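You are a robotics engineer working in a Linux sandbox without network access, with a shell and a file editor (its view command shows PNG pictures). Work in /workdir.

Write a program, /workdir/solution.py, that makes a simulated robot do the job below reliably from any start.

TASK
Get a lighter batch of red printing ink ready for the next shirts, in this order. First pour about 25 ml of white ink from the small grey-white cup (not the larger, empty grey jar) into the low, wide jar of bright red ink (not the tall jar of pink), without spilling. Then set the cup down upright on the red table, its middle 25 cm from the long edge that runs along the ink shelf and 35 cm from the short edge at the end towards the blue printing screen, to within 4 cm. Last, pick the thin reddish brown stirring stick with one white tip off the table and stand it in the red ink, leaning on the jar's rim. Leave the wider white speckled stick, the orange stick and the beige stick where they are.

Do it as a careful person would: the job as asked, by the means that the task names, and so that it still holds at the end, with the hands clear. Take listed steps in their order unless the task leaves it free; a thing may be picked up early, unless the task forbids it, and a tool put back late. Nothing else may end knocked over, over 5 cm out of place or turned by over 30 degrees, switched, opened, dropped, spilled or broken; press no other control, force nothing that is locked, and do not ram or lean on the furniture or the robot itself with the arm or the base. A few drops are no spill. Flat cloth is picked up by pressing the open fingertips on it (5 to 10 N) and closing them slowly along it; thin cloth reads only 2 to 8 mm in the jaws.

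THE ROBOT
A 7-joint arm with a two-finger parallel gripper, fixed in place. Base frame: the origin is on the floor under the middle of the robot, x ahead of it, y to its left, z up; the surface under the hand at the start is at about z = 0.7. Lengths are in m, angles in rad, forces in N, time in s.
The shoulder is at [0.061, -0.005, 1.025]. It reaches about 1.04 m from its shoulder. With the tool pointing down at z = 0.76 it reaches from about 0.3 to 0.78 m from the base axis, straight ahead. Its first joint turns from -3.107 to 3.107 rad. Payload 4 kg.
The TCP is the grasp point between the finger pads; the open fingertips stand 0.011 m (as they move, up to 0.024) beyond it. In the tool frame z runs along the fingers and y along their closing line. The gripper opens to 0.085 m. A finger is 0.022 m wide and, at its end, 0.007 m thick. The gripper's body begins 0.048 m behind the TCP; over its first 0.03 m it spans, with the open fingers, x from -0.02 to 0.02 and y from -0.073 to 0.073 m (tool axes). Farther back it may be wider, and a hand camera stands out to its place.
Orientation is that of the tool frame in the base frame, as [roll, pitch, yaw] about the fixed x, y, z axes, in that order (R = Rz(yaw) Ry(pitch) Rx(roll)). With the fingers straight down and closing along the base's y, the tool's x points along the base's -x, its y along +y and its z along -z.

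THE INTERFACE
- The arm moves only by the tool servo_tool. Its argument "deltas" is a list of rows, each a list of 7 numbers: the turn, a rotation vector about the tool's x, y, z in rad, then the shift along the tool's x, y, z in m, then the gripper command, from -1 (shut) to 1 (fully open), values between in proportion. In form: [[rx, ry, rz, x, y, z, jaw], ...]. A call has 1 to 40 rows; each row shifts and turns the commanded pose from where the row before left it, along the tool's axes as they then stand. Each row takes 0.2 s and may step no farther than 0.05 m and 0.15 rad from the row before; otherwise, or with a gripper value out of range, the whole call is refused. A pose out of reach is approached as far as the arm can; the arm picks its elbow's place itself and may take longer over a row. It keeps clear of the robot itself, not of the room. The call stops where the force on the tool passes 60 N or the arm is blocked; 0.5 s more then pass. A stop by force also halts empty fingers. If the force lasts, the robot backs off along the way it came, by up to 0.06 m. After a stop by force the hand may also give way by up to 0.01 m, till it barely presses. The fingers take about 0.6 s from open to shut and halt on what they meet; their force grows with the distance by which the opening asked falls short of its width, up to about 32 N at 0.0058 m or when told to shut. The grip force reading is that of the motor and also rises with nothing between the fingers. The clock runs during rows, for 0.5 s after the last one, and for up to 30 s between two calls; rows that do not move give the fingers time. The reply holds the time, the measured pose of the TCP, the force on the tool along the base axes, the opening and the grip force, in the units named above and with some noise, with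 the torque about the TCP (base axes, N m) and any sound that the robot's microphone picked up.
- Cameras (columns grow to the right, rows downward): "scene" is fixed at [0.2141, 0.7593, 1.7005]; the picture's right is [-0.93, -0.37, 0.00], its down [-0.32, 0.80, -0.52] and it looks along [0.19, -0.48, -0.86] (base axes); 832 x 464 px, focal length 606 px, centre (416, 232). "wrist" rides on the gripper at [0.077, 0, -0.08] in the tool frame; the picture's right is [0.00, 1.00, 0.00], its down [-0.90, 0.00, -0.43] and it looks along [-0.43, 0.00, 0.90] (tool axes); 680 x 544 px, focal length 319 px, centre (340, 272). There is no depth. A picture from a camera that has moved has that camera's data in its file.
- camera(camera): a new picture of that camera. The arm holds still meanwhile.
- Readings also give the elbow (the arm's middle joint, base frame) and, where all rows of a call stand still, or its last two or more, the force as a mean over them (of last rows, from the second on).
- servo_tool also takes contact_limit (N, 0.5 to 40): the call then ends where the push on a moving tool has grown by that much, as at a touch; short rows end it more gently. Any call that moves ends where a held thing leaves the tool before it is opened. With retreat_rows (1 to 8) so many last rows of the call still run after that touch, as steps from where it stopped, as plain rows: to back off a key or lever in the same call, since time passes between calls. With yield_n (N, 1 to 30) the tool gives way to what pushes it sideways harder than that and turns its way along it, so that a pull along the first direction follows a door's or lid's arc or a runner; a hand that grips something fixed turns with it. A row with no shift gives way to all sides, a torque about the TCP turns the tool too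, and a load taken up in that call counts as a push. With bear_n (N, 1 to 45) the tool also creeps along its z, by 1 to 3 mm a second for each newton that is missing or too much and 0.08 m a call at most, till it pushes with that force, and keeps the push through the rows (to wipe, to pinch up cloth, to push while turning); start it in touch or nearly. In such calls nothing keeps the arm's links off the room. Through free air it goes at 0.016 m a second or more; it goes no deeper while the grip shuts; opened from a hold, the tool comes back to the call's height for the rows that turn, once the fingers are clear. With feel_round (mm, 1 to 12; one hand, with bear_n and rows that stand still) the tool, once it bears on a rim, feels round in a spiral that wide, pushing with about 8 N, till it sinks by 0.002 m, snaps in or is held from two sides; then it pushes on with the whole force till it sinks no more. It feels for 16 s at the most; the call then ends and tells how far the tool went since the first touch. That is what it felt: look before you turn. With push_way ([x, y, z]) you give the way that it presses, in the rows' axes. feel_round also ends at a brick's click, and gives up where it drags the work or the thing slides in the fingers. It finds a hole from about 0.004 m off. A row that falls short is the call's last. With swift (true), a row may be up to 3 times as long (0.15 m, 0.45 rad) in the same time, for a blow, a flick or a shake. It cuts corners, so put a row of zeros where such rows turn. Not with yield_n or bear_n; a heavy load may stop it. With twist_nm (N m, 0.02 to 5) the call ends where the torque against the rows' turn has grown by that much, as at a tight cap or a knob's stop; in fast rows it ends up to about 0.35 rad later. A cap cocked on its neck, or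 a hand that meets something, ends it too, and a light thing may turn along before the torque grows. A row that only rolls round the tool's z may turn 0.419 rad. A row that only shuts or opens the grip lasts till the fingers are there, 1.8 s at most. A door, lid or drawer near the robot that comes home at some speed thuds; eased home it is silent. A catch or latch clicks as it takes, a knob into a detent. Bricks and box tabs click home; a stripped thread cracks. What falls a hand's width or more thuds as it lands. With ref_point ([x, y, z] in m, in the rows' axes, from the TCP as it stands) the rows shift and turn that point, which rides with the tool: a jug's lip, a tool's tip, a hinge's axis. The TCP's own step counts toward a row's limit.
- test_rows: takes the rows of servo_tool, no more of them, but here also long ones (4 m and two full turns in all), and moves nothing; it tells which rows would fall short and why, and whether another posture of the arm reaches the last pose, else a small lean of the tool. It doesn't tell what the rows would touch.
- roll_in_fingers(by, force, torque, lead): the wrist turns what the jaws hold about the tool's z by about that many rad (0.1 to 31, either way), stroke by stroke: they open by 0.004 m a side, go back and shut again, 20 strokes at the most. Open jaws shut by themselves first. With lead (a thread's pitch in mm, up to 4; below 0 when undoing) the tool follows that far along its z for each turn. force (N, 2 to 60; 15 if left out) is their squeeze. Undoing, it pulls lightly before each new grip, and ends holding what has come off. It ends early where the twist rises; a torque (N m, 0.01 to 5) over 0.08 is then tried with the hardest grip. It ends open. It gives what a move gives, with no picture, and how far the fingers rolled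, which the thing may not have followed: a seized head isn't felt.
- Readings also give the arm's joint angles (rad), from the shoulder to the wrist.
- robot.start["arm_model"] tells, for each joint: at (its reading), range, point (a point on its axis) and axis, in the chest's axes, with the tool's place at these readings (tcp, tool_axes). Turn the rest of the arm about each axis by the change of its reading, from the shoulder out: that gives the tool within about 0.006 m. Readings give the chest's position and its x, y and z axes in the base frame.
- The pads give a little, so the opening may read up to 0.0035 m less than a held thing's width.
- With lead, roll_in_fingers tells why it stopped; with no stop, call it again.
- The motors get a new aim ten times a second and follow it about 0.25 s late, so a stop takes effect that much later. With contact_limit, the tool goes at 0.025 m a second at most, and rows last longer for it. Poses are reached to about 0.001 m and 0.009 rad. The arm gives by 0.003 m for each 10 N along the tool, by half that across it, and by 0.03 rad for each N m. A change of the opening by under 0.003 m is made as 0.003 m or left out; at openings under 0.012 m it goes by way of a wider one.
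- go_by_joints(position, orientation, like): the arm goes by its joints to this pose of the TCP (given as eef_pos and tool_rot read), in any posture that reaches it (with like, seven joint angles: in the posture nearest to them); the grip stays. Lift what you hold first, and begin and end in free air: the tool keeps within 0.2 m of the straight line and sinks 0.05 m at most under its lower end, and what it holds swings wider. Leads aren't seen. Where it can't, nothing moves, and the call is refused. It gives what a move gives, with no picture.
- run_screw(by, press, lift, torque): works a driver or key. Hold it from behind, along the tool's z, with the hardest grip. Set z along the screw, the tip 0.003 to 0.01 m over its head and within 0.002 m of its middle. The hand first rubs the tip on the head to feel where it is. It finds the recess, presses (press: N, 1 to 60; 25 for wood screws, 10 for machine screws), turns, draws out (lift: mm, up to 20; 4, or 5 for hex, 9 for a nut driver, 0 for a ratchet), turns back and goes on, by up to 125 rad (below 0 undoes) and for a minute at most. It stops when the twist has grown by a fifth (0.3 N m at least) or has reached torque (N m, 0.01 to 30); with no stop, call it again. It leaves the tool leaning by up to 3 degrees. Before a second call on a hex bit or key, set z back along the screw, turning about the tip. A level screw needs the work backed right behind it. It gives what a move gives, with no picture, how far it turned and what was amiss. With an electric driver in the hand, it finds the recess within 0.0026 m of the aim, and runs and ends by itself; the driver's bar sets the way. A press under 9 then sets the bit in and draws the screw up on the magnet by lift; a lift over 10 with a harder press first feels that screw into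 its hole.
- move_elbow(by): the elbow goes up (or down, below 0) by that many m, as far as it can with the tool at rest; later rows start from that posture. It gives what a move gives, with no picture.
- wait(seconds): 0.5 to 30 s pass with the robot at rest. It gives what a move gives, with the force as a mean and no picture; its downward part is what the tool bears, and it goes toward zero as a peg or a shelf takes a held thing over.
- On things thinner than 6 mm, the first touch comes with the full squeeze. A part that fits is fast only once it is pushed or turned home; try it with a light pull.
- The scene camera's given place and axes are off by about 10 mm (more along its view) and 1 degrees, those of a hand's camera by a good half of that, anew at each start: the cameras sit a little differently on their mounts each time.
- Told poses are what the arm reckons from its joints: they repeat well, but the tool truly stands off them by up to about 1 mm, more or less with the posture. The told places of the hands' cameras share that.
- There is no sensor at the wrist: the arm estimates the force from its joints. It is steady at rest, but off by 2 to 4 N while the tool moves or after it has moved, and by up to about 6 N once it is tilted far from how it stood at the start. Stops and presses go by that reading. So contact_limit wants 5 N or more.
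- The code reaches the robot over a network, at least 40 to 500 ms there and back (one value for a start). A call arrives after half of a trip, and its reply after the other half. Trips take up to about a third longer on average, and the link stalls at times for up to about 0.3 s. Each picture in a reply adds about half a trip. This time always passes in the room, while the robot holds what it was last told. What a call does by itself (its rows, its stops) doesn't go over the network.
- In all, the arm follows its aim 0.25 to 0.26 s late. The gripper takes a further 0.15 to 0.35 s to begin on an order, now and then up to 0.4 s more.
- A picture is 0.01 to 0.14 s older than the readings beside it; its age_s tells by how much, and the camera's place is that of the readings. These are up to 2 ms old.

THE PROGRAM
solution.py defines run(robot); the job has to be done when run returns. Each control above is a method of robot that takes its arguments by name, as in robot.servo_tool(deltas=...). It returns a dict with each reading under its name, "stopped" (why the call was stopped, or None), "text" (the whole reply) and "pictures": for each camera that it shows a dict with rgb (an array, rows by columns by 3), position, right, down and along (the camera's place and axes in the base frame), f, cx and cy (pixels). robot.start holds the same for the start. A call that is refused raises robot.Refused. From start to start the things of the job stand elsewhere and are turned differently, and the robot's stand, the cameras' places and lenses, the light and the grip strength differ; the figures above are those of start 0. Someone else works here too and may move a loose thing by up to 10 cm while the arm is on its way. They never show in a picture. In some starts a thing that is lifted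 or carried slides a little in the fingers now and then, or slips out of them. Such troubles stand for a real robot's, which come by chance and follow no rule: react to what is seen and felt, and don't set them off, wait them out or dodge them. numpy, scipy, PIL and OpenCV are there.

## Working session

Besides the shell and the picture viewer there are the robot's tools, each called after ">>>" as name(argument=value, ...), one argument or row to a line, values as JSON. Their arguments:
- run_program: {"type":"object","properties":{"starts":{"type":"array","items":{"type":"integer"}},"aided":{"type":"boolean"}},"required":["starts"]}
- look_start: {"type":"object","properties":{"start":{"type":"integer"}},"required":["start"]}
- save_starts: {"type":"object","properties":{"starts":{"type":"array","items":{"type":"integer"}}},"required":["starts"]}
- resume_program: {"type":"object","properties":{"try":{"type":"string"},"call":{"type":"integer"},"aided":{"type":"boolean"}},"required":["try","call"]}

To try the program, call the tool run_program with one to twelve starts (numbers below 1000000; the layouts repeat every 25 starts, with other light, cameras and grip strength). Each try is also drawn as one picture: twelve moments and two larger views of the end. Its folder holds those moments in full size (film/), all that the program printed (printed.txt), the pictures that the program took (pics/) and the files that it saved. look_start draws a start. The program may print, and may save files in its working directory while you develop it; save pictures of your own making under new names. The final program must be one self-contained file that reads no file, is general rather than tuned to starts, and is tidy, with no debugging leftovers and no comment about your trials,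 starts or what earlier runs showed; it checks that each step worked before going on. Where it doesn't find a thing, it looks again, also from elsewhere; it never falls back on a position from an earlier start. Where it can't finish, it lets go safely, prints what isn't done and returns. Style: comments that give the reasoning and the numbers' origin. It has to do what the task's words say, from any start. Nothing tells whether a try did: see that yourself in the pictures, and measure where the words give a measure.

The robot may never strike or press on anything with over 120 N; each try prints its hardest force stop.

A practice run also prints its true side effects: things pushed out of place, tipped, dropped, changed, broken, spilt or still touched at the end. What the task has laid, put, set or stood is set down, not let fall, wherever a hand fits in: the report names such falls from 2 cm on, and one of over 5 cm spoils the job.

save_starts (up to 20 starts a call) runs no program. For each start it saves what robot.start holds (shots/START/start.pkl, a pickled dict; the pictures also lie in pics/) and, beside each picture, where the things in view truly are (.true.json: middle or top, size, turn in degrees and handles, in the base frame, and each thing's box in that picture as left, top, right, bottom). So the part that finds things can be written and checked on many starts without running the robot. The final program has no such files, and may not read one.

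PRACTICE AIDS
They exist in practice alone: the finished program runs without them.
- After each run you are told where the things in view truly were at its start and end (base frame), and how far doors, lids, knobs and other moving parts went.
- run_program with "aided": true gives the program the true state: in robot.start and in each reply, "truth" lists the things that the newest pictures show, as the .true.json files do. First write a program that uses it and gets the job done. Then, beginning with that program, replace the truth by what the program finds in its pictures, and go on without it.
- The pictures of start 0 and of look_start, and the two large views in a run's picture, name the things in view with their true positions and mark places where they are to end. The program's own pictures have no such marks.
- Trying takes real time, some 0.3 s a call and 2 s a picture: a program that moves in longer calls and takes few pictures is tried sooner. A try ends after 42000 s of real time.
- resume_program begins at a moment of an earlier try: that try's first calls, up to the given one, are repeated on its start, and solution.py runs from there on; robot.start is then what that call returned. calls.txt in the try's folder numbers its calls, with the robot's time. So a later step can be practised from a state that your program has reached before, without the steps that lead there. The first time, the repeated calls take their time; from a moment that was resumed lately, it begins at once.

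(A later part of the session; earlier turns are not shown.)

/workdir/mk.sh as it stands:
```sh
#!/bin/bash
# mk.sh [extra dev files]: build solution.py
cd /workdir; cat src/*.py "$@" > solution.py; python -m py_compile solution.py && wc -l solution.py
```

```bash
cd /workdir && cat src/c_sense.py
```

```text
# ---------------------------------------------------------------- the inks

def ink_in_cup(view, rim):
    """The ml of ink in the upright cup under the camera; None if unclear. The ink meets the
    wall in a thin dark line, a circle whose size in the picture gives its depth."""
    outward = heading(rad(np.arange(0, 360, 4.0)))
    image = np.log(cv2.GaussianBlur(view.rgb.mean(-1), (0, 0), 1) + 20)

    def edge_strength(depth):
        middles = level_grid(rim, 0.01, 0.0005, rim[2] - depth).reshape(-1, 1, 3)
        rise = (view.sample(image, middles + (CUP_BORE + 0.0007) * outward)
                - view.sample(image, middles + (CUP_BORE - 0.0007) * outward))
        score = np.tanh(rise / 0.1).mean(1)
        return score.max(), middles[score.argmax(), 0]

    _, middle = max(map(edge_strength, np.arange(0.015, CUP_DEPTH, 0.001)), key=lambda e: e[0])
    points = middle + (CUP_BORE + np.linspace(-0.0015, 0.0015, 31))[:, None] * outward[:, None]
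    pixels, _ = strongest_fall(view, -image, points)

    def misses(c):
        return np.linalg.norm((view.cast(pixels, c[2]) - c)[:, :2], axis=1) - CUP_BORE

    middle = least_squares(misses, middle, loss="cauchy", f_scale=0.0002, x_scale=0.001).x
    if np.mean(abs(misses(middle)) < 0.0004) < 0.45:
        return None
    return 1e6 * np.pi * CUP_BORE ** 2 * (CUP_DEPTH - rim[2] + middle[2])


def room_in_jar(view, rim):
    """The ml of space over the jar's ink; None if unclear. From the tipped hand the camera sees
    a dark crease where the ink meets the far wall. 25 ml lift it by 3 mm, or 7 pixels."""
    depths = np.arange(0.01, 0.065, 0.0001)
    radii = JAR_BORE - JAR_TAPER * depths
    outward = heading(bearing(rim - view.pose()[0]) + rad(np.arange(-50, 51, 1.0)))
    # The ink's edge is rounded, so the crease shows about 2 mm off the wall.
    wall = rim + (radii - 0.002)[:, None, None] * outward - depths[:, None, None] * UP
    # Summing slopes instead of brightnesses lets the white stream be left out without a trace.
    slope = ndimage.gaussian_filter1d(np.log(view.sample(view.rgb[..., 0], wall) + 10), 5, axis=0, order=1)
    red = ndimage.minimum_filter1d(view.sample(view.tints[0], wall) > 1.2, 21, axis=0)
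    shade = np.cumsum((slope * red).sum(1) / np.maximum(red.sum(1), 1))
    dip = ndimage.gaussian_filter1d(shade, 60) - ndimage.gaussian_filter1d(shade, 18)
    crease = dip.argmax()
    if dip[crease] < 0.05 or red[crease].mean() < 0.3:
        return None
    return 1e6 * np.pi * depths[crease] * np.mean([JAR_BORE, radii[crease]]) ** 2


def brim_tilt(ml):
    """The tilt at which this much of a runny liquid would just reach the cup's lip."""
    across = np.linspace(-CUP_BORE, CUP_BORE, 201)
    tilts = rad(np.arange(89, 0, -0.5))
    depths = np.maximum(CUP_DEPTH - np.outer(np.tan(tilts), CUP_BORE - across), 0)
    volumes = depths @ (2 * np.sqrt(CUP_BORE ** 2 - across ** 2)) * (across[1] - across[0])
    return np.interp(ml, volumes * 1e6, tilts)


# ---------------------------------------------------------------- the stick

def strip_contrast(view, starts, ends):
    """For each strip from start to end, how much more green it reflects than its two sides
    (a log ratio), and its redness. The reddish brown wood is twice as green as the table."""
    starts, ends = np.atleast_2d(starts, ends)
    points = starts[:, None] + np.linspace(0, 1, 25)[:, None] * (ends - starts)[:, None]
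    across = np.cross(ends - starts, UP)[:, None]
    across *= STICK_WIDTH / np.linalg.norm(across, axis=-1, keepdims=True)
    green = np.log(cv2.GaussianBlur(view.rgb[..., 1], (0, 0), 0.7) + 10)
    left, inner_left, inner_right, right = (view.sample(green, points + share * across)
                                            for share in (-0.85, -0.2, 0.2, 0.85))
    contrast = np.minimum(inner_left, inner_right) - np.maximum(left, right)
    return (np.median(contrast * view.sees(points), axis=1),
            np.median(view.sample(view.tints[0], points), axis=1))


def looks_brown(contrast, redness):
    return (contrast > 0.12) & (redness > 0.3) & (redness < 1.1)


def find_stick(view, middle, half, axes=np.eye(3)):
    """The stick lying on the table, as a frame at the end of its white tip with x pointing out
    of that end; None if unseen. The speckled stick is twice as wide and has no brown part."""
    cell, top = 0.001, TABLE_Z + STICK_THICKNESS
    grid = level_grid(middle, half, cell, top, axes)
    green = view.sample(view.rgb[..., 1], grid)
    pale = (green > 120) & (view.sample(view.tints[0], grid) < 0.22) & view.sees(grid)
    labels, _ = ndimage.label(pale)
    for label, box in enumerate(ndimage.find_objects(labels), 1):
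        points = grid[box][labels[box] == label]
        if not 0.5 < len(points) * cell ** 2 / (STICK_TIP * STICK_WIDTH) < 1.5:
            continue
        centre = points.mean(0)
        line = np.linalg.eigh(np.cov(points.T))[1][:, -1]
        if abs(np.ptp(points @ line) - STICK_TIP) > 0.012:
            continue
        for way in (bearing(line), bearing(-line)):
            tip = centre + np.ptp(points @ line) / 2 * heading(way)
            # The brown part has to carry on behind the white; it also sharpens the direction.
            ways = way + rad(np.arange(-4, 4.1, 0.25))
            contrast, redness = strip_contrast(view, centre - 0.05 * heading(ways),
                                               centre - 0.14 * heading(ways))
            if looks_brown(contrast, redness).any():
                way = np.average(ways, weights=np.maximum(contrast - contrast.max() / 2, 0))
                return Pose(at_height(tip, TABLE_Z), turn(way * UP))
    return None


def stick_lies_at(view, stick):
    """Whether the stick lies within about 7 mm of this frame, judged by the piece that the
    camera sees from just over the grip: where the brown wood turns white."""
    ahead = stick.axes[:, 0]
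    marks = (stick.place - STICK_TIP * ahead + STICK_THICKNESS * UP
             + np.linspace(-0.005, 0.005, 11)[:, None] * stick.axes[:, 1])
    brown = looks_brown(*strip_contrast(view, marks - 0.003 * ahead, marks - 0.011 * ahead))
    contrast, redness = strip_contrast(view, marks + 0.003 * ahead, marks + 0.011 * ahead)
    return bool((brown & (contrast > 0.5) & (redness < 0.22)).any())


def stick_leans_in(view, rim, way):
    """Whether the stick, its foot towards `way`, covers the jar's red wall and goes on over the
    rim. Outside it may be brighter or darker than what lies under it."""
    side, skew = (a.ravel() for a in np.meshgrid(way + np.pi + rad(np.arange(-30, 31, 1.0)),
                                                 rad(np.arange(-30, 31, 2.0))))
    rest = rim + JAR_BORE * heading(side) + STICK_THICKNESS * UP
    rising = np.cos(STICK_SLOPE) * heading(side + skew) + np.sin(STICK_SLOPE) * UP
    on_wall = strip_contrast(view, rest - 0.008 * rising, rest + 0.002 * rising)
    contrast, redness = strip_contrast(view, rest + 0.005 * rising, rest + 0.06 * rising)
    return bool((looks_brown(*on_wall) & looks_brown(abs(contrast), redness)).any())


# ---------------------------------------------------------------- free space

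class Room:
    """How far points are from the things on the table. A spot is free if some picture shows
    the red top behind it."""

    CELL = 0.01
    TALLEST = 0.25

    def __init__(self, table, views, left_out):
        flat = level_grid(table.middle, table.half + 0.15, self.CELL, TABLE_Z, table.axes)
        levels = np.arange(45)
        spots = flat.reshape(-1, 1, 3) + self.CELL * levels[:, None] * UP
        free = np.tile(levels * self.CELL >= self.TALLEST, (len(spots), 1))
        for view in views:
            red = cv2.medianBlur((view.table_mask() > 0).astype(np.uint8), 5)
            margin = view.sample(cv2.distanceTransform(red, cv2.DIST_L2, 3), spots)
            place, axes = view.pose()
            free |= margin * ((spots - place) @ axes[:, 2]) / view.focal > self.CELL / 2
        taken = ~free.reshape(*flat.shape[:2], -1)
        for middle, radius in left_out:
            taken[np.linalg.norm((flat - middle)[..., :2], axis=-1) < radius + 0.02] = False
        offsets = (flat - table.middle) @ table.axes.T
        taken &= (abs(offsets) < table.half - 0.02).all(-1)[..., None]

        # No picture clears the space right over a thing's middle, so each thing gets the
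        # height of the lowest quarter of its columns. Jars widen by a cell on the way up.
        columns = np.logical_and.accumulate(taken, axis=2).sum(2)
        things, count = ndimage.label(ndimage.binary_opening(columns > 0, disk(2)))
        tops = np.array([0] + [np.percentile(columns[things == n], 25) for n in range(1, count + 1)])
        solid = levels < ndimage.grey_dilation(tops[things], size=3)[..., None]

        # Sticks lean up to 7 cm out of jars; they hang together with them, lower than 15 cm.
        tall = solid[..., 8]
        near = ndimage.binary_dilation(tall, disk(7))[..., None] & (levels > 5) & (levels < 15)
        solid = ndimage.binary_propagation(solid & tall[..., None], np.ones((3, 3, 3)), taken & near) | solid
        solid[offsets[..., 1] > table.half[1]] = True        # the shelf's side
        self.distance = ndimage.distance_transform_edt(~solid) * self.CELL
        self.corner, self.axes = flat[0, 0], np.vstack([table.axes, UP])

    def gap(self, points):
        cells = (points - self.corner) @ self.axes.T / self.CELL
        return ndimage.map_coordinates(self.distance, np.moveaxis(cells, -1, 0), order=1,
                                       mode="nearest")


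def vessel_gap(points, vessel, rim):
    beside = np.linalg.norm((points - rim)[..., :2], axis=-1) - vessel.radius
    return np.hypot(np.maximum(beside, 0), np.maximum(points[..., 2] - rim[2], 0))
```

```bash
cd /workdir && cat src/d_arm.py dev/wrap.py dev/ed.py dev/off.py
```

```text
# ---------------------------------------------------------------- the arm

# The hand, its camera and the wrist as balls (x, y, z, radius) in the tool's frame.
HAND = np.array(
    [(x, side * y, z, r) for side in (-1, 1) for x, y, z, r in (
        (0, 0.047, 0, 0.013), (0, 0.048, -0.018, 0.014), (0, 0.054, -0.04, 0.02),
        (0, 0.05, -0.065, 0.025), (0.058, 0.028, -0.16, 0.03))]
    + [(0, 0, -0.08, 0.036), (0, 0, -0.115, 0.042), (0.08, 0, -0.09, 0.033), (0.055, 0, -0.125, 0.03)]
    + [(0, 0, z, 0.05) for z in (-0.16, -0.21, -0.26, -0.31)])
CAMERA = np.array([0.077, 0, -0.08])
CAMERA_LEAN = rad(25.5)        # the camera looks straight down when the tool leans by this much
FULL_OPENING = 0.085
ROW_TIME = 0.2


class Arm:
    """Moves the tool along poses of the base frame, and takes the hand's pictures."""

    def __init__(self, robot):
        self.robot = robot
        self.jaw = 1.0
        self.mount = np.zeros(6)
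        self.read(robot.start)
        model, chest = robot.start["arm_model"], np.array(robot.start["chest position"])
        points = np.array(model["point"])
        self.shoulder = chest + points[1]
        self.hand_length = np.linalg.norm(points[5] - model["tcp"])

    def read(self, reply):
        self.reply = reply
        self.pose = Pose(np.array(reply["eef_pos"]),
                         Rotation.from_euler("xyz", reply["tool_rot"]).as_matrix())
        self.opening = reply["gripper_width"]
        return reply

    def rows(self, poses, step, angle):
        path = [self.pose] + between([self.pose, *poses], step, angle)
        steps = [relative(end, start) for start, end in zip(path, path[1:])]
        return [[*Rotation.from_matrix(s.axes).as_rotvec().tolist(), *s.place.tolist(), self.jaw]
                for s in steps]

    def run_rows(self, rows, **options):
        """Why the rows ended early; None if they all ran."""
        for first in range(0, len(rows), 40):
            reply = self.read(self.robot.servo_tool(deltas=rows[first:first + 40], **options))
            if reply["stopped"] or "out of reach" in reply["text"]:
                return reply["stopped"] or "out of reach"
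        return None

    def move(self, poses, step=0.02, angle=0.1):
        """Move through free air; a row of 0.2 s covers `step` and `angle` at the most."""
        reason = self.run_rows(self.rows(poses, step, angle))
        if reason:
            raise Retry(f"the arm did not get there ({reason})")

    def feel(self, poses, force=10, step=0.005):
        """Move slowly, and stop at a touch; True if there was one. The force reading wanders
        by up to 4 N while the arm moves, so the limit has to lie above that."""
        reason = self.run_rows(self.rows(poses, step, 0.05), contact_limit=force)
        if reason and "force" not in reason:
            raise Retry(f"the arm did not get there ({reason})")
        return bool(reason)

    def rise(self, z):
        """Straight up to this height, or as far as the arm reaches."""
        if self.pose.place[2] < z - 0.005:
            self.run_rows(self.rows([raised(self.pose, z)], 0.02, 0.1))

    def reaches(self, poses):
        rows = self.rows(poses, 1.0, 0.6)
        try:
            return "every row is in reach" in self.robot.test_rows(deltas=rows)["text"]
        except self.robot.Refused:
            return False

    def stretch(self, poses):
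        """How far the wrist leaves the range in which the elbow is comfortably bent."""
        spans = np.array([np.linalg.norm(p.place - self.hand_length * p.axes[:, 2] - self.shoulder)
                          for p in poses])
        return max(0, spans.max() - 0.66, 0.33 - spans.min())

    def sweep(self, start, end):
        """Poses from `start` to `end` on an arc round the base. The hand turns so that its
        camera passes on the far side, because the last joint's stop lies on the near side."""
        azimuths = np.array([bearing(start.place), bearing(end.place)])
        azimuths[1] = azimuths[0] + wrap(azimuths[1] - azimuths[0])
        ways = np.array([bearing(pose.axes[:, 1]) + np.pi / 2 for pose in (start, end)])
        wound = np.array([np.clip(self.reply["joint angles"][6], -1, 1), 0])
        swing = np.diff(azimuths + wound + wrap(ways - azimuths - wound))[0]
        around = azimuths[1] - azimuths[0]
        unswung = Pose(turn(-around * UP) @ end.place, turn(-swing * UP) @ end.axes)
        rest = Rotation.from_matrix(unswung.axes @ start.axes.T).as_rotvec()
        count = int(max(abs(swing), abs(around), np.linalg.norm(rest)) / 0.5) + 1
        return [Pose(turn(s * around * UP) @ (start.place + s * (unswung.place - start.place)),
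                     turn(s * swing * UP) @ turn(s * rest) @ start.axes)
                for s in np.arange(count + 1) / count]

    def jump(self, pose):
        """Go to `pose` by the joints, with the elbow up and the wrist unwound; False if the arm
        cannot. The tool may sink by 5 cm on the way, so this is for high over the table."""
        azimuth = bearing(pose.place)
        like = [azimuth, 0.3, 0, 1.5, 0, 1.1, wrap(bearing(pose.axes[:, 1]) + np.pi / 2 - azimuth)]
        try:
            reply = self.robot.go_by_joints(
                position=pose.place.tolist(), like=np.array(like).tolist(),
                orientation=Rotation.from_matrix(pose.axes).as_euler("xyz").tolist())
        except self.robot.Refused:
            return False
        return not self.read(reply)["stopped"]

    def grip(self, opening):
        self.jaw = 2 * opening / FULL_OPENING - 1
        self.run_rows([[0] * 6 + [self.jaw]])
        self.wait(0.5)

    def wait(self, seconds):
        return self.read(self.robot.wait(seconds=seconds))

    def view(self, picture):
        view = View(picture, self.mount)
        hide_hand(view, *self.pose, self.opening)
        return view

    def look(self):
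        return self.view(self.robot.camera(camera="wrist")["pictures"]["wrist"])


# ================= development only
import pickle, time, traceback, sys
TRACE = open('trace.txt', 'w')
class Rec:
    def __init__(s, robot):
        s._r = robot; s.start = robot.start; s.Refused = robot.Refused; s.log = [('start', robot.start)]; s.t = 0
    def __getattr__(s, name):
        f = getattr(s._r, name)
        def call(**kw):
            st = [x.name for x in traceback.extract_stack()[:-1] if x.name not in ('call', 'run', 'do', '<module>', 'wrapped', 'run_rows')]
            tag = '/'.join(st[-4:])
            try: d = f(**kw)
            except s._r.Refused as e:
                print('REFUSED', name, tag, str(e)[:200], file=TRACE); raise
            s.t = d.get('t', s.t)
            if name == 'test_rows':
                if 'every row' not in d['text']: print('  test_rows:', d['text'][:160].replace('\n', ' '), file=TRACE)
            else:
                d = dict(d); d['call'] = (name, kw); s.log.append((tag, d))
            if d.get('stopped'): print(f'[{s.t}] stop in {tag}:', d['stopped'][:60], d.get('eef_pos'), file=TRACE)
            if 'sound' in d.get('text', '').lower(): print(f'[{s.t}] SOUND', tag, [l for l in d['text'].split('\n') if 'sound' in l.lower()])
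            return d
        return call
def trace(cls, name, show):
    f = getattr(cls, name)
    def wrapped(self, *a, **k):
        t0 = time.process_time(); r = f(self, *a, **k)
        try: print(f'[{self.robot.t}] {name}:', show(self, r, *a, **k), file=TRACE, flush=True)
        except Exception as e: print('trace failed', name, repr(e))
        return r
    setattr(cls, name, wrapped)
mm = lambda v: np.round(np.array(v, float) * 1e3, 1).tolist()
def true_of(job, name):
    for _, d in reversed(job.robot.log):
        for t in d.get('truth') or []:
            if t['name'] == name and not (name == 'stirring stick' and abs(t['size'][2] - 0.215) > 0.001): return t
TN = {CUP: 'white mixing cup', JAR: 'red ink jar'}
def err(job, v):
    t = true_of(job, TN[v]); return mm(job.rims[v] - [*t['centre'][:2], 0.7 + v.height]) if t else mm(job.rims[v])
trace(Job, 'calibrate', lambda j, r: ('mount', mm(j.arm.mount[:3]), np.round(np.degrees(j.arm.mount[3:]), 2).tolist(), err(j, CUP), err(j, JAR)))
def spot_show(j, r):
    tb = true_of(j, 'folding table')
    if not tb: return mm(j.spot)
    y = rad(tb['yaw']); o = j.spot - tb['top']
    return 'uv', mm([o @ heading(y), o @ heading(y + np.pi / 2)]), 'half', mm(j.table.half)
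trace(Job, 'find_spot', spot_show)
trace(Job, 'see', lambda j, r, v, view: (v.name, None if r is None else mm(r), err(j, v)))
trace(Job, 'search', lambda j, r, v, views: (v.name, r, err(j, v) if r else None))
def choose_show(j, r, options, what, but=None):
    lab = r[1]; lab = lab if isinstance(lab, tuple) else (lab,)
    az = bearing(r[0][1].place)
    return what, [round(np.degrees(l)) if np.ndim(l) == 0 else mm(l - j.spot) for l in lab if l is not None], 'az', round(np.degrees(az)), 'room', mm(j.clearance(r[0], but)), 'stretch', mm(j.arm.stretch(r[0]))
trace(Job, 'choose', choose_show)
def cup_show(j, r):
    p = j.load_pose(); t = true_of(j, TN[CUP])
    return 'hold', mm(j.hold.place), 'fill', round(j.fill), 'w', j.arm.opening, j.arm.reply['gripper_force'], t and (mm(p.place - 0.047 * p.axes[:, 2] - t['centre']), t['tilt'])
trace(Job, 'check_cup', cup_show)
def stick_show(j, r, *a):
    t = true_of(j, 'stirring stick')
    return r and (mm(r.place - 0.1075 * r.axes[:, 0] - (t['centre'] if t else 0)), round(float(np.degrees(bearing(r.axes[:, 0]))), 1), t and t['yaw'])
trace(Job, 'search_stick', stick_show)
trace(Job, 'jar_room', lambda j, r: (round(np.degrees(j.tilt), 1), round(r, 1), j.arm.reply['contact_force'][2], j.arm.opening))
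trace(Job, 'trickle', lambda j, r, *a: round(r, 2))
_ink = ink_in_cup
def ink_in_cup(view, rim):
    r = _ink(view, rim); print('   ink_in_cup', r and round(r, 1), file=TRACE); return r
_run = run
def run(robot):
    rec = Rec(robot)
    try: _run(rec)
    except Exception: traceback.print_exc(file=sys.stdout)
    finally:
        print('end at', rec.t, 'calls', len(rec.log), 'low elbow', min(d['elbow'][2] for _, d in rec.log if 'elbow' in d)); pickle.dump(rec.log, open('log.pkl', 'wb'))
def sub(p,a,b,n=1):
    s=open(p).read(); assert s.count(a)>=1,(p,a); open(p,'w').write(s.replace(a,b) if n==0 else s.replace(a,b,n))
def cut(p,a,b,new):
    s=open(p).read(); i=s.index(a); j=s.index(b,i) if b else len(s); open(p,'w').write(s[:i]+new+s[j:])
A_,B_,C_,D_,E_=['/workdir/src/'+n for n in ('a_head.py','b_view.py','c_sense.py','d_arm.py','e_job.py')]
import pickle,sys,time,glob,os
exec(''.join(open(f).read() for f in sorted(glob.glob('/workdir/src/*.py'))),globals())
def load(run):
    L=pickle.load(open(f'/workdir/runs/{run}/log.pkl','rb')); m=np.zeros(6); V=[]; S=[]; last=None
    for t,d in L:
        if 'eef_pos' in d: last=d
        for c,p in d.get('pictures',{}).items():
            v=View(p,m if c=='wrist' else np.zeros(6)); v.tag=t; v.read=last; v.truth=d.get('truth')
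            if c=='wrist':
                R=Rotation.from_euler('xyz',last['tool_rot']).as_matrix(); p0=np.array(last['eef_pos']); v.tool=Pose(p0,R)
                hide_hand(v,p0,R,last['gripper_width'])
                V.append(v)
            else: S.append(v)
    return V,S,m
def first_truth(V,S):
    T={}
    for v in S+V:
        for t in v.truth or []: T.setdefault((t['name'],tuple(t.get('size',(0,0,0)))),t)
    D={k[0]:t for k,t in T.items() if k[0]!='stirring stick' or k[1][2]==0.215}
    tb=D['folding table']; y=rad(tb['yaw']); O=np.array(tb['top']); A=np.array([heading(y),heading(y+np.pi/2),UP])
    return T,D,O,A
def calib(V,D,m):
    sight={ves:[r for r in [find_rim(v,ves,at_height(D[n]['centre'],0.7+ves.height),0.03) for v in V[1:10]] if r] for ves,n in ((CUP,'white mixing cup'),(JAR,'red ink jar'))}
    m[:],c,ms=solve_mount(sight); return c
```

```bash
cd /workdir && cat src/e_job.py
```

```text
# ---------------------------------------------------------------- the job

CLEAR_Z = TABLE_Z + 0.29       # 7 cm over the tallest things on the table
# Leaning by 40 degrees, the palm stays behind the cup, and the hand ends as far the other
# way when the cup is tipped. The pads sit just under the rim.
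GRASP_LEAN = rad(40)
GRASP_DEPTH = 0.017
CARRY_HEIGHT = 0.11            # clears the red jar by 2.5 cm
DOSE_SLACK = 5.0               # ml; a smaller shortfall is not worth the overshoot of topping up
SLOWEST_RUN = 2.0              # ml/s; under that the cup is tipped further
RUN_ON = 0.4                   # s for which the ink keeps coming once the cup turns back
# Foot near the far wall, shaft on the near rim: 0.12 m of the stick lie inside the jar, which
# is more than half, so it rests. The grip has to be outside of the jar.
STICK_FOOT = 0.038
STICK_SLOPE = np.arctan2(JAR.height - JAR_FLOOR, STICK_FOOT + JAR_BORE)
STICK_GRIP = 0.16

# What the hand may hold, as balls (x, y, z, radius) in its own frame. The cup's frame sits in
# the middle of its rim, the stick's under the end of its white tip.
STICK = "stick"
BALLS = {CUP: np.array([(*(0.034 * heading(a) - depth * UP), 0.008)
                        for a in rad(np.arange(0, 360, 30.0)) for depth in (0.007, 0.047, 0.087)]),
         STICK: np.array([(-s, 0, 0.002, 0.007) for s in np.linspace(0.005, 0.21, 15)])}


class Job:
    def __init__(self, robot):
        self.robot = robot
        self.arm = Arm(robot)
        self.views = []            # pictures with an empty hand
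        self.rims = {}             # vessel: the middle of its rim, as last seen standing
        self.stick = None          # its frame, as last seen lying
        self.load = None           # CUP, STICK or None
        self.hold = None           # the tool's pose in the load's frame
        self.taken_at = None       # the tool's pose when it closed on the load
        self.fill = 0.0            # ml of white ink, the most that the cup was seen to hold
        self.poured = 0.0

    # ------------------------------------------------------------ looking

    def look(self):
        view = self.arm.look()
        if self.load is CUP:
            rim, axes = self.load_pose()
            view.hide(rim + 1.08 * CUP.radius * heading(rad(np.arange(0, 360, 15.0))) @ axes.T)
        elif self.load is None:
            self.views.append(view)
        return view

    def look_from(self, poses):
        """A picture from the first of these high poses that the arm can get to."""
        self.arm.rise(CLEAR_Z)
        for pose in poses:
            if self.load and self.arm.reaches(self.route(pose)):
                self.travel(pose)
                return self.look()
            if not self.load and self.arm.jump(pose):
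                return self.look()
        raise Retry("the arm cannot get to a place to look from")

    def look_towards(self, azimuth, lean=GRASP_LEAN):
        """A wide picture from half way out; a held cup stays upright. Far to the side the arm
        meets its own stand, so there the hand turns instead."""
        return self.look_from([Pose(at_height(0.49 * heading(share * azimuth), TABLE_Z + 0.49),
                                    tool_axes(azimuth, lean)) for share in (1, 0.8, 0.6, 0.4)])

    def fan(self):
        """Three pictures that cover the table between them."""
        return [self.look_towards(self.towards_table + aside) for aside in rad([-35, 0, 35])]

    def look_at(self, target, swing=0.0, beyond=0.0, height=0.4):
        """A close picture with an empty hand, turned by `swing` from straight outward. The
        camera stands `beyond` the target, or as near to that as the arm reaches with ease."""
        outward, way = heading(bearing(target)), bearing(target) + swing
        camera = at_height(target, TABLE_Z + height) + beyond * heading(way)
        options = []
        for back in np.arange(-0.09, 0.16, 0.015):
            axes = tool_axes(way - swing * max(back, 0) / 0.3, CAMERA_LEAN + np.arctan2(back, 0.3))
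            pose = Pose(camera - back * outward - axes @ CAMERA, axes)
            options.append((self.arm.stretch([pose]) + 0.1 * abs(back), back, pose))
        return self.look_from([pose for *_, pose in sorted(options)])

    def search(self, vessel, views):
        """Take the vessel's place from pictures of the whole table."""
        found = rim_candidates(views, vessel, self.table.middle, self.table.half, self.table.axes)
        if found and found[0][0] > 0.3:
            self.rims[vessel] = found[0][1]
            return True
        return False

    def search_again(self, vessel):
        if not self.search(vessel, self.fan()):
            raise Retry(f"the {vessel.name} does not stand anywhere in view")

    def see(self, vessel, view):
        """Take the vessel's place from this picture; how far it is from the last, None if unseen."""
        rim = find_rim(view, vessel, self.rims[vessel])
        if rim is None:
            return None
        moved = level_distance(rim.middle, self.rims[vessel])
        self.rims[vessel] = rim.middle
        return moved

    def confirm(self, vessel, within):
        """Look from where the hand is whether the vessel still stands where the plan has it."""
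        moved = self.see(vessel, self.look())
        if moved is None or moved > within:
            raise Retry(f"the {vessel.name} is not where it was")

    def confirm_jar(self):
        """The same with a full hand, which has to search by itself if the jar is out of sight."""
        moved = self.see(JAR, self.look())
        if moved is None:
            self.search_again(JAR)
        if moved is None or moved > 0.01:
            raise Retry("the red jar is not where it was")

    def locate(self, vessel):
        """A fresh fix on the vessel from above, with an empty hand; returns the picture."""
        for swing in rad([0, 40, -40]):
            view = self.look_at(self.rims[vessel], swing)
            if self.see(vessel, view) is not None:
                return view
            self.search_again(vessel)
        raise Retry(f"the {vessel.name}'s rim cannot be made out")

    def survey(self):
        start = self.robot.start["pictures"]
        self.views = self.views or [self.arm.view(start["wrist"])]
        try:
            self.towards_table = Table([View(start["scene"], np.zeros(6)), *self.views]).direction
        except Retry:
            self.towards_table = bearing(self.arm.pose.place)
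        self.fan()
        self.table = Table(self.views)
        self.towards_table = bearing(self.table.middle)
        for vessel in (CUP, JAR):
            if not self.search(vessel, self.views):
                self.search_again(vessel)
        self.calibrate()
        self.find_spot()
        for swing in rad([-45, 45]):
            self.look_at(self.spot, swing, beyond=0.08)
        self.room = Room(self.table, self.views, [(rim, v.radius) for v, rim in self.rims.items()])

    def calibrate(self):
        """Solve for the hand camera's mounting error from views all round both vessels."""
        for vessel in (JAR, CUP):
            for swing in rad([0, -60, 60]):
                self.see(vessel, self.look_at(self.rims[vessel], swing, beyond=0.07))
        sightings = {vessel: list(filter(None, (find_rim(view, vessel, rim, 0.03) for view in self.views)))
                     for vessel, rim in self.rims.items()}
        # Sightings from before a vessel was moved do not fit in; the worst go one by one.
        while min(map(len, sightings.values())) >= 4:
            mount, circles, misses = solve_mount(sightings)
            vessel = max(misses, key=lambda v: max(misses[v]))
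            if max(misses[vessel]) < 0.0008:
                self.arm.mount[:] = mount
                self.rims = circles
                return
            del sightings[vessel][np.argmax(misses[vessel])]
        del self.views[1:]
        raise Retry("the views of the cup and the jar do not agree")

    def find_spot(self):
        """Where the cup is to stand. The shelf lies along the edge away from the robot."""
        table = self.table = Table(self.views)
        end = table.screen_end(self.views)
        for side in (1, -1, 0.7, -0.7):
            if not end:
                corner = table.point(side * (table.half[0] + 0.25), table.half[1])
                end = table.screen_end([self.look_towards(bearing(corner), rad(65))])
        if not end:
            raise Retry("the blue printing screen is not in view")
        for axis, side, aim in ((0, end, (end, 0)), (1, 1, (-0.3 * end, 1))):
            if not table.settle_edge(self.views, axis, side):
                self.look_at(table.point(*table.half * aim), beyond=-0.2, height=0.5)
                if not table.settle_edge(self.views, axis, side):
                    raise Retry("the table's edges cannot be made out")
        self.spot = table.point(end * (table.half[0] + TABLE_HANDLE - FROM_SCREEN_EDGE),
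                                table.half[1] - FROM_SHELF_EDGE)

    # ------------------------------------------------------------ planning

    def load_pose(self):
        axes = self.arm.pose.axes @ self.hold.axes.T
        return Pose(self.arm.pose.place - axes @ self.hold.place, axes)

    def carrying(self, place, axes):
        """The tool's pose that puts the load's frame here."""
        return Pose(place + axes @ self.hold.place, axes @ self.hold.axes)

    def clearance(self, poses, target=None):
        """The least gap between the hand or its load and the things around, along these poses.
        The load may come as near to `target` as it likes, and so may an empty hand."""
        parts = [(HAND, None if self.load else target)]
        if self.load:
            own = BALLS[self.load]
            parts.append((np.column_stack([(own[:, :3] - self.hold.place) @ self.hold.axes, own[:, 3]]), target))
        path, gaps = poses[:1] + between(poses, 0.02, 0.15), []
        for balls, allowed in parts:
            points = np.array([pose.place + balls[:, :3] @ pose.axes.T for pose in path])
            gaps += [(self.room.gap(points) - balls[:, 3]).min()]
            gaps += [(vessel_gap(points, vessel, rim) - balls[:, 3]).min()
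                     for vessel, rim in self.rims.items() if vessel not in (allowed, self.load)]
        return min(gaps)

    def route(self, goal):
        """Up, across at the lowest height that is clear, and down: what is carried low falls little."""
        for level in TABLE_Z + np.array([0, 0.19, 0.23, 0.27, 0.31, 0.36]):
            across = self.arm.sweep(raised(self.arm.pose, level), raised(goal, level))
            if self.clearance(across) > 0.015:
                break
        return across + [goal]

    def choose(self, options, what, target=None):
        """Of (cost, poses, label) options, the one with room to spare that the arm can follow.
        More than 3 cm of room gains nothing; costs are in the same measure."""
        ranked = []
        for cost, poses, label in options:
            stretch = self.arm.stretch(poses)
            room = self.clearance(poses, target) if stretch < 0.07 else -1
            if room > 0:
                ranked.append((cost + stretch / 2 - min(room, 0.03), len(ranked), poses, label))
        for *_, poses, label in sorted(ranked)[:40]:
            if self.arm.reaches(self.route(poses[0]) + poses[1:]):
                return poses, label
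        raise Retry(f"there is no room or no reach to {what}")

    @staticmethod
    def ways(place):
        """Bearings for the hand at this place, each with a small cost for being turned aside."""
        return [(0.006 * swing ** 2, bearing(place) + swing) for swing in rad(np.arange(-140, 141, 10.0))]

    def travel(self, goal):
        self.arm.move(self.route(goal))

    # ------------------------------------------------------------ holding and letting go

    def close_on(self, load, frame, opening):
        self.arm.grip(opening)
        self.load, self.hold, self.taken_at = load, relative(self.arm.pose, frame), self.arm.pose

    def holds(self):
        """Whether the jaws are kept open by the load; the pads give by up to 3.5 mm."""
        width = 2 * CUP.radius if self.load is CUP else STICK_WIDTH
        return self.load is not None and abs(self.arm.opening - width + 0.0015) < 0.0035

    def let_go(self):
        """Open, draw the fingers back along themselves, and go up."""
        if self.load is CUP:
            self.rims[CUP] = at_height(self.load_pose().place, TABLE_Z + CUP.height)
        self.load = None
        self.arm.grip(min(self.arm.opening + 0.02, FULL_OPENING))
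        if self.arm.pose.place[2] < CLEAR_Z - 0.05:
            back = shifted(self.arm.pose, -0.05 * self.arm.pose.axes[:, 2])
            self.arm.run_rows(self.arm.rows([back], 0.008, 0.1))
            self.arm.rise(CLEAR_Z)
        self.arm.grip(FULL_OPENING)

    def put_back(self):
        """Set the load down where it was taken, or else where the hand is."""
        try:
            self.travel(shifted(self.taken_at, 0.03 * UP))
            self.arm.feel([shifted(self.taken_at, -0.005 * UP)], 6, 0.003)
        except Retry:
            down = Pose(at_height(self.arm.pose.place, self.taken_at.place[2] - 0.005), self.arm.pose.axes)
            self.arm.run_rows(self.arm.rows([down], 0.005, 0.1), contact_limit=6)
        self.let_go()

    def recover(self):
        """Get to where any step can start afresh: with the load held high, or the hand clear."""
        self.arm.wait(1)
        if self.holds():
            self.arm.rise(self.taken_at.place[2] + CARRY_HEIGHT)
        else:
            self.let_go()

    # ------------------------------------------------------------ the cup

    @staticmethod
    def grasp_poses(rim, way):
        """Above, behind and at the grasp, and lifted. The way in is level, so that the cup's
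        round wall meets the pads gently if it is off the middle."""
        grasp = Pose(rim - GRASP_DEPTH * UP, tool_axes(way, GRASP_LEAN))
        behind = shifted(grasp, -0.035 * heading(way))
        return [shifted(behind, CARRY_HEIGHT * UP), behind, grasp, shifted(grasp, CARRY_HEIGHT * UP)]

    def take_cup(self):
        self.locate(CUP)
        options = [(cost, self.grasp_poses(self.rims[CUP], way), way) for cost, way in self.ways(self.rims[CUP])]
        (above, behind, *_), way = self.choose(options, "take the cup", CUP)
        self.travel(above)
        self.confirm(CUP, 0.006)
        if self.arm.feel([behind]):
            raise Retry("the hand met something beside the cup")
        self.confirm(CUP, 0.006)
        _, behind, grasp, lifted = self.grasp_poses(self.rims[CUP], way)
        if self.arm.feel([behind, grasp]):
            raise Retry("the fingers met the cup")
        self.close_on(CUP, Pose(self.rims[CUP], turn(way * UP)), 2 * CUP.radius - 0.006)
        self.check_cup()
        self.arm.move([lifted], step=0.01)
        self.check_cup()

    def check_cup(self):
        """Measure how the upright cup sits in the fingers, and where its ink stands."""
        if not self.holds():
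            raise Retry("the cup is not in the fingers")
        view = self.arm.look()
        guess, axes = self.load_pose()
        for drop in (0, 0.006, 0.012):
            found = trace_rim(view, CUP, guess - drop * UP)
            if found:
                # The rim's size in the picture tells how far under the camera it is.
                camera = view.pose()[0]
                rim = camera + (found.middle - camera) * CUP.radius / found.radius
                self.fill = max(self.fill, ink_in_cup(view, rim) or 0)
                self.hold = relative(self.arm.pose, Pose(rim, axes))
                return
        self.put_back()
        raise Retry("the cup does not sit in the fingers as it should")

    def pour_poses(self, way, side, tilts):
        """The cup tipped about its lip, which stays over the jar's middle, as low as leaves
        14 mm between the cup's wall or foot and the jar's rim."""
        towards = heading(way + side)
        poses = []
        for tilt in tilts:
            tip = tipped(way + side, tilt)
            rise = max(0, min(CUP.height * np.cos(tilt), JAR_BORE / np.tan(tilt + 1e-6)))
            lip = self.rims[JAR] + (rise + 0.014) * UP - 0.005 * towards
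            poses.append(self.carrying(lip - CUP.radius * tip @ towards, tip @ turn(way * UP)))
        return poses

    def before_jar(self, way):
        """From here the camera sees the whole jar over the upright cup."""
        place = at_height(self.rims[JAR] - 0.14 * heading(way), TABLE_Z + CUP.height + CARRY_HEIGHT)
        return self.carrying(place, turn(way * UP))

    def reach_jar(self):
        """Bring the cup in front of the jar. Returns the hand's bearing, and how far aside from
        it the cup is to tip: that keeps the wrist nearer to the robot if the jar stands far out."""
        options = [(cost + 0.01 * abs(side),
                    [self.before_jar(way)] + self.pour_poses(way, side, rad(np.arange(0, 91, 15.0))),
                    (way, side))
                   for cost, way in self.ways(self.rims[JAR]) for side in rad([0, -20, 20, -40, 40])]
        poses, plan = self.choose(options, "pour", JAR)
        self.travel(poses[0])
        self.check_cup()
        self.confirm_jar()
        return plan

    def tip(self, plan, tilt, after=0.0):
        """Tip or right the cup to this tilt, in one call with a pause of `after` seconds first."""
        tilts = np.linspace(self.tilt, tilt, int(abs(tilt - self.tilt) / 0.12) + 2)[1:]
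        pause = [self.arm.pose] * round(after / ROW_TIME)
        self.tilt = tilt
        self.arm.move(pause + self.pour_poses(*plan, tilts), step=0.03, angle=0.14)

    def jar_room(self):
        room = room_in_jar(self.arm.look(), self.rims[JAR])
        if room is None:
            raise Retry("the red ink's level cannot be made out")
        return room

    def trickle(self, plan, wanted):
        """Tip further until the ink runs, and watch the jar fill. Returns for how many seconds
        more it has to run to make up the wanted ml."""
        times, rooms = [], []
        while self.tilt < rad(92) and len(times) < 60:
            times.append(self.arm.reply["t"])
            rooms.append(self.jar_room())
            rate = 0
            if len(times) > 1:
                cycle = times[-1] - times[-2]
                rate = max((rooms[-2] - rooms[-1]) / cycle, 0.1)
                # The picture is 0.6 cycles old when the arm answers to it.
                seconds = (wanted - max(rooms) + rooms[-1]) / rate - 0.6 * cycle - RUN_ON
                if seconds < 0.7 * cycle:
                    return max(seconds, 0)
            self.tip(plan, self.tilt + (rad(2) if rate < SLOWEST_RUN else 0))
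        return 0

    def pour(self):
        if self.poured > DOSE_ML - DOSE_SLACK:
            return
        if self.load is not CUP:
            self.take_cup()
        plan = self.reach_jar()
        if not self.fill:
            raise Retry("the white ink's level cannot be made out")
        ready = brim_tilt(self.fill - self.poured) + rad(4)
        self.tilt = 0
        try:
            for tilt in (rad(30), ready):
                self.tip(plan, tilt)
                self.confirm(JAR, 0.008)
            room = self.poured + self.jar_room()
            self.tip(plan, ready + rad(10))
            seconds = self.trickle(plan, DOSE_ML - self.poured)
            self.tip(plan, ready, after=seconds)
            self.arm.wait(1)
            self.poured = room - self.jar_room()
        finally:
            self.tip(plan, 0)
        if self.poured <= DOSE_ML - DOSE_SLACK:
            raise Retry(f"only {self.poured:.0f} ml have run into the jar")

    def cup_down_poses(self, spot, way):
        standing = self.carrying(at_height(spot, TABLE_Z + CUP.height), turn(way * UP))
        return [shifted(standing, CARRY_HEIGHT * UP), standing, shifted(standing, -0.05 * standing.axes[:, 2])]

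    def cup_stands_on_spot(self):
        self.locate(CUP)
        return level_distance(self.rims[CUP], self.spot) < 0.025

    def set_cup_down(self):
        if self.load is not CUP:
            if self.cup_stands_on_spot():
                return
            self.take_cup()
        # The spot is given to within 4 cm; a third of that may be spent on keeping clear.
        spots = [self.spot, *(self.spot + 0.013 * heading(rad(np.arange(0, 360, 60.0))))]
        options = [(cost + level_distance(spot, self.spot) / 2, self.cup_down_poses(spot, way), (spot, way))
                   for spot in spots for cost, way in self.ways(spot)]
        (above, standing, _), plan = self.choose(options, "set the cup down")
        self.travel(above)
        self.check_cup()
        self.arm.move([shifted(self.cup_down_poses(*plan)[1], 0.02 * UP)], step=0.015)
        self.check_cup()
        standing = self.cup_down_poses(*plan)[1]
        if not self.arm.feel([shifted(standing, 0.01 * UP), shifted(standing, -0.012 * UP)], 6, 0.003):
            raise Retry("the table did not take the cup")
        self.let_go()
        if not self.cup_stands_on_spot():
            raise Retry("the cup does not stand on its spot")

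    # ------------------------------------------------------------ the stick

    def search_stick(self, views):
        for view in reversed(views):
            stick = find_stick(view, self.table.middle, self.table.half, self.table.axes)
            if stick:
                return stick
        return None

    def locate_stick(self):
        near = self.stick or self.search_stick(self.views) or self.search_stick(self.fan())
        if near:
            self.stick = self.search_stick([self.look_at(near.place - 0.06 * near.axes[:, 0])])
        if not near or not self.stick:
            self.stick = self.search_stick(self.fan())
            raise Retry("the stick does not lie where it was looked for")

    def take_stick(self):
        self.locate_stick()
        stick = self.stick
        ready = Pose(stick.place - STICK_GRIP * stick.axes[:, 0] + 0.04 * UP,
                     tool_axes(bearing(stick.axes[:, 0]), 0))
        above = shifted(ready, CARRY_HEIGHT * UP)
        self.choose([(0, [above, ready], None)], "take the stick")
        self.arm.grip(0.03)
        self.travel(above)
        self.arm.move([ready], step=0.015)
        if not stick_lies_at(self.arm.look(), stick):
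            raise Retry("the stick is not where it was")
        # The stick is only 4 mm thick, so the fingers close along the table's felt height.
        if not self.arm.feel([shifted(ready, -0.03 * UP)], 7, 0.003):
            raise Retry("the fingers did not reach the table")
        self.close_on(STICK, stick, 0)
        if self.holds():
            self.arm.move([above], step=0.01)
        if not self.holds():
            raise Retry("the stick is not in the fingers")

    def stick_poses(self, way, roll):
        """Level over the jar, where the camera sees it; tipped over it; the tip just over its
        floor; the tip near the far wall and the shaft 2 mm over the rim; the hand drawn back."""
        rim = self.rims[JAR]

        def pose(forward, up, slope, roll):
            axes = tipped(way, slope) @ turn(way * UP) @ turn([roll, 0, 0])
            return self.carrying(rim + forward * heading(way) + up * UP, axes)

        floor, steep = JAR_FLOOR - JAR.height, STICK_SLOPE + rad(10)
        rest = pose(STICK_FOOT, floor + 0.002, STICK_SLOPE, roll)
        return [pose(0.11, 0.07, 0, roll), pose(0.02, 0.04, steep, roll), pose(0.02, floor + 0.008, steep, roll),
                rest, shifted(rest, -0.05 * rest.axes[:, 2])]

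    def stand_stick(self):
        if self.load is not STICK:
            self.take_stick()
        options = [(0.2 * cost + 0.02 * abs(roll), self.stick_poses(way, roll), (way, roll))
                   for cost, way in self.ways(self.rims[JAR]) for roll in rad([0, -20, 20, -35, 35])]
        poses, (way, roll) = self.choose(options, "stand the stick in the jar", JAR)
        self.travel(poses[0])
        self.confirm_jar()
        _, over, inside, rest, _ = self.stick_poses(way, roll)
        self.arm.move([over])
        # A stick that has sagged between the pads pivots back when its tip meets the jar's floor.
        self.arm.feel([inside, rest])
        self.let_go()
        if not stick_leans_in(self.locate(JAR), self.rims[JAR], way):
            raise Retry("the stick is not seen leaning in the jar")

    # ------------------------------------------------------------ all of it

    def attempt(self, step):
        """Run a step until it works. Each step starts from what the hand holds and sees."""
        for _ in range(8):
            try:
                return step()
            except Retry as trouble:
                reason = str(trouble)
                print(f"Setback: {reason}.")
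                self.recover()
        raise GiveUp(reason)


def run(robot):
    job = Job(robot)
    steps = [(job.survey, "finding the things"), (job.pour, "pouring the white ink"),
             (job.set_cup_down, "setting the cup down"), (job.stand_stick, "standing the stick in the ink")]
    try:
        while steps:
            job.attempt(steps[0][0])
            del steps[0]
    except (GiveUp, Retry, robot.Refused) as trouble:
        print(f"Stopped: {trouble}. Not done: {', '.join(name for _, name in steps)}.")
        if job.load:
            job.put_back()
```

```bash
cd /workdir && ./mk.sh dev/wrap.py && ls runs && cat mont.py show.py && cat dev/cuplevel.py
```

```text
1331 solution.py
002_start1
003_start0
004_start0
005_start0
006_start0
007_start1
007_start3
007_start4
007_start6
007_start8
007_start9
008_start1
008_start4
008_start6
009_start0
009_start10
009_start11
009_start12
009_start2
009_start3
009_start4
009_start5
009_start6
009_start7
009_start8
009_start9
010_start0
010_start3
010_start4
011_start0
011_start27
011_start3
011_start31
011_start5
011_start7
012_start0
012_start7
013_start27
013_start4
014_start0
014_start26
import sys, cv2, numpy as np, json
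def mont(files, cols, w, out, labels=None):
    ims=[]
    for i,f in enumerate(files):
        im=cv2.imread(f) if isinstance(f,str) else f
        s=w/im.shape[1]
        im=cv2.resize(im,None,fx=s,fy=s,interpolation=cv2.INTER_AREA if s<1 else cv2.INTER_CUBIC)
        cv2.putText(im,str(labels[i]) if labels is not None else str(i),(5,22),0,0.7,(0,255,255),2)
        ims.append(im)
    h=max(i.shape[0] for i in ims)
    ims=[np.pad(i,((0,h-i.shape[0]),(0,w-i.shape[1]),(0,0))) for i in ims]
    while len(ims)%cols: ims.append(np.zeros_like(ims[0]))
    cv2.imwrite(out,np.vstack([np.hstack(ims[i:i+cols]) for i in range(0,len(ims),cols)]))
import sys,pickle
from mont import *
def show(run,sel=None,cols=5,w=400,out='v/a.png',crop=None):
    L=pickle.load(open(f'runs/{run}/log.pkl','rb'))
    P=[(t,p['rgb'][...,::-1].copy()) for t,d in L for c,p in d.get('pictures',{}).items()]
    idx=list(range(len(P))) if sel is None else sel
    ims=[P[i][1] if crop is None else P[i][1][crop[1]:crop[3],crop[0]:crop[2]].copy() for i in idx]
    mont(ims,cols,w,out,[f'{i} {P[i][0]}' for i in idx])
def cup_level(view, rim, front, skip=75, full=False):
    outward = heading(front + rad(np.arange(skip, 361 - skip, 3.0)))
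    image = np.log(cv2.GaussianBlur(view.rgb.mean(-1), (0, 0), 1) + 20)
    def strength(depth):
        middles = level_grid(rim, 0.008, 0.0005, rim[2] - depth).reshape(-1, 1, 3)
        a,b,c=(view.sample(image, middles + (CUP_BORE + k) * outward) for k in (-0.0012,0,0.0012))
        score = np.tanh((c-b) / 0.05).mean(1)+np.tanh((a-b) / 0.05).mean(1)
        return score.max(), middles[score.argmax(), 0]
    s, middle = max(map(strength, np.arange(0.045, CUP_DEPTH, 0.0005)), key=lambda e: e[0])
    points = middle + (CUP_BORE + np.linspace(-0.0012, 0.0018, 31))[:, None] * outward[:, None]
    pixels, _ = strongest_fall(view, -image, points)
    def misses(c): return np.linalg.norm((view.cast(pixels, c[2]) - c)[:, :2], axis=1) - CUP_BORE
    middle = least_squares(misses, middle, loss="cauchy", f_scale=0.0002, x_scale=0.001).x
    ml=1e6 * np.pi * CUP_BORE ** 2 * (CUP_DEPTH - rim[2] + middle[2])
    return (ml, np.mean(abs(misses(middle)) < 0.0004), s, pixels, middle) if full else ml
def held_rim(v):
    guess=v.tool.place+0.017*UP
    for drop in (0,0.006,0.012,0.018,-0.005):
        f=trace_rim(v,CUP,guess-drop*UP)
        if f: cam=v.pose()[0]; return cam+(f.middle-cam)*CUP.radius/f.radius
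```

>>> run_program(
  starts=[0,1],
  aided=true,
)

```text
start 0: the program ran to its end; ended at 408 s after 362 calls; force stops 0; side effects: none; picture: runs/015_start0/film.png
truly, at the start (base frame, m): white mixing cup middle [0.32, 0.492, 0.747], turned 142.0 degrees; red ink jar middle [0.452, 0.381, 0.743], turned 81.0 degrees; folding table top [0.474, 0.262, 0.7], turned -45.0 degrees; stirring stick middle [0.546, 0.037, 0.702], turned -45.0 degrees; red jar top [0.452, 0.381, 0.704], turned 81.0 degrees
truly, at the end (base frame, m): white mixing cup middle [0.32, 0.491, 0.747], turned 142.0 degrees; red ink jar middle [0.452, 0.381, 0.743], turned 81.0 degrees; folding table top [0.474, 0.262, 0.7], turned -45.0 degrees; stirring stick middle [0.546, 0.037, 0.702], turned -45.0 degrees; red jar top [0.452, 0.381, 0.704], turned 81.0 degrees; empty grey jar middle [0.338, 0.642, 0.766], turned -45.0 degrees; sponge middle [0.168, 0.359, 0.718]; paper sheet middle [0.186, 0.359, 0.7], its own corners [[0.096, 0.279, 0.7], [0.246, 0.255, 0.7], [0.275, 0.439, 0.7], [0.125, 0.462, 0.7]], 100% lying open; pink jar middle [0.54, 0.549, 0.778], turned -45.0 degrees; open mixing tub middle [0.081, 0.541, 0.748], turned -45.0 degrees; stirring stick middle [0.637, 0.507, 0.811], turned 179.0 degrees; spray head middle [0.169, 0.821, 0.788], turned -45.0 degrees; green jar middle [0.636, 0.491, 0.78], turned -45.0 degrees; flat stick middle [-0.003, 0.517, 0.702], turned 46.0 degrees; spray bottle middle [0.176, 0.813, 0.757], turned -45.0 degrees
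Setback: only -3 ml have run into the jar.
Setback: only -5 ml have run into the jar.
Setback: only -8 ml have run into the jar.
Setback: only -9 ml have run into the jar.
Setback: only -12 ml have run into the jar.
Setback: only -11 ml have run into the jar.
Setback: only -11 ml have run into the jar.
Setback: only -9 ml have run into the jar.
Stopped: only -9 ml have run into the jar. Not done: pouring the white ink, setting the cup down, standing the stick in the ink.
end at 407.6 calls 353 low elbow 1.0579

start 1: the program ran to its end; ended at 197 s after 119 calls; force stops 0; side effects: spilled 115 ml or g; white cup was dropped, not set down; something was spilt; picture: runs/015_start1/film.png
truly, at the start (base frame, m): white mixing cup middle [0.342, 0.516, 0.747], turned -41.0 degrees; red ink jar middle [0.418, 0.387, 0.743], turned -141.0 degrees; folding table top [0.403, 0.332, 0.7], turned -45.0 degrees; stirring stick middle [0.476, 0.108, 0.702], turned -45.0 degrees
truly, at the end (base frame, m): white mixing cup middle [0.416, 0.389, 0.751], turned -98.0 degrees; red ink jar middle [0.417, 0.388, 0.743], turned -139.0 degrees; stirring stick middle [0.476, 0.108, 0.702], turned -45.0 degrees; red jar top [0.417, 0.388, 0.704], turned -139.0 degrees; pink jar middle [0.47, 0.619, 0.778], turned -45.0 degrees; stirring stick middle [0.566, 0.577, 0.811], turned 179.0 degrees; green jar middle [0.566, 0.561, 0.78], turned -45.0 degrees; sponge middle [0.097, 0.429, 0.718]; paper sheet middle [0.115, 0.429, 0.7], its own corners [[0.026, 0.349, 0.7], [0.176, 0.325, 0.7], [0.205, 0.509, 0.7], [0.055, 0.533, 0.7]], 100% lying open; empty grey jar middle [0.267, 0.713, 0.766], turned -45.0 degrees; blue jar middle [0.667, 0.518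, 0.778], turned -45.0 degrees; stirring stick middle [0.704, 0.413, 0.757], turned -86.0 degrees
Setback: the red jar is not where it was.
Setback: the red jar is not where it was.
Setback: the red jar is not where it was.
Setback: the red jar is not where it was.
Setback: the red jar is not where it was.
Setback: the red jar is not where it was.
Setback: the red ink's level cannot be made out.
Setback: the arm did not get there (stopped in row 1: the held thing left the tool; the commanded pose is now the measured one).
Stopped: the arm did not get there (stopped in row 1: the held thing left the tool; the commanded pose is now the measured one). Not done: pouring the white ink, setting the cup down, standing the stick in the ink.
end at 197.1 calls 111 low elbow 1.2588
```

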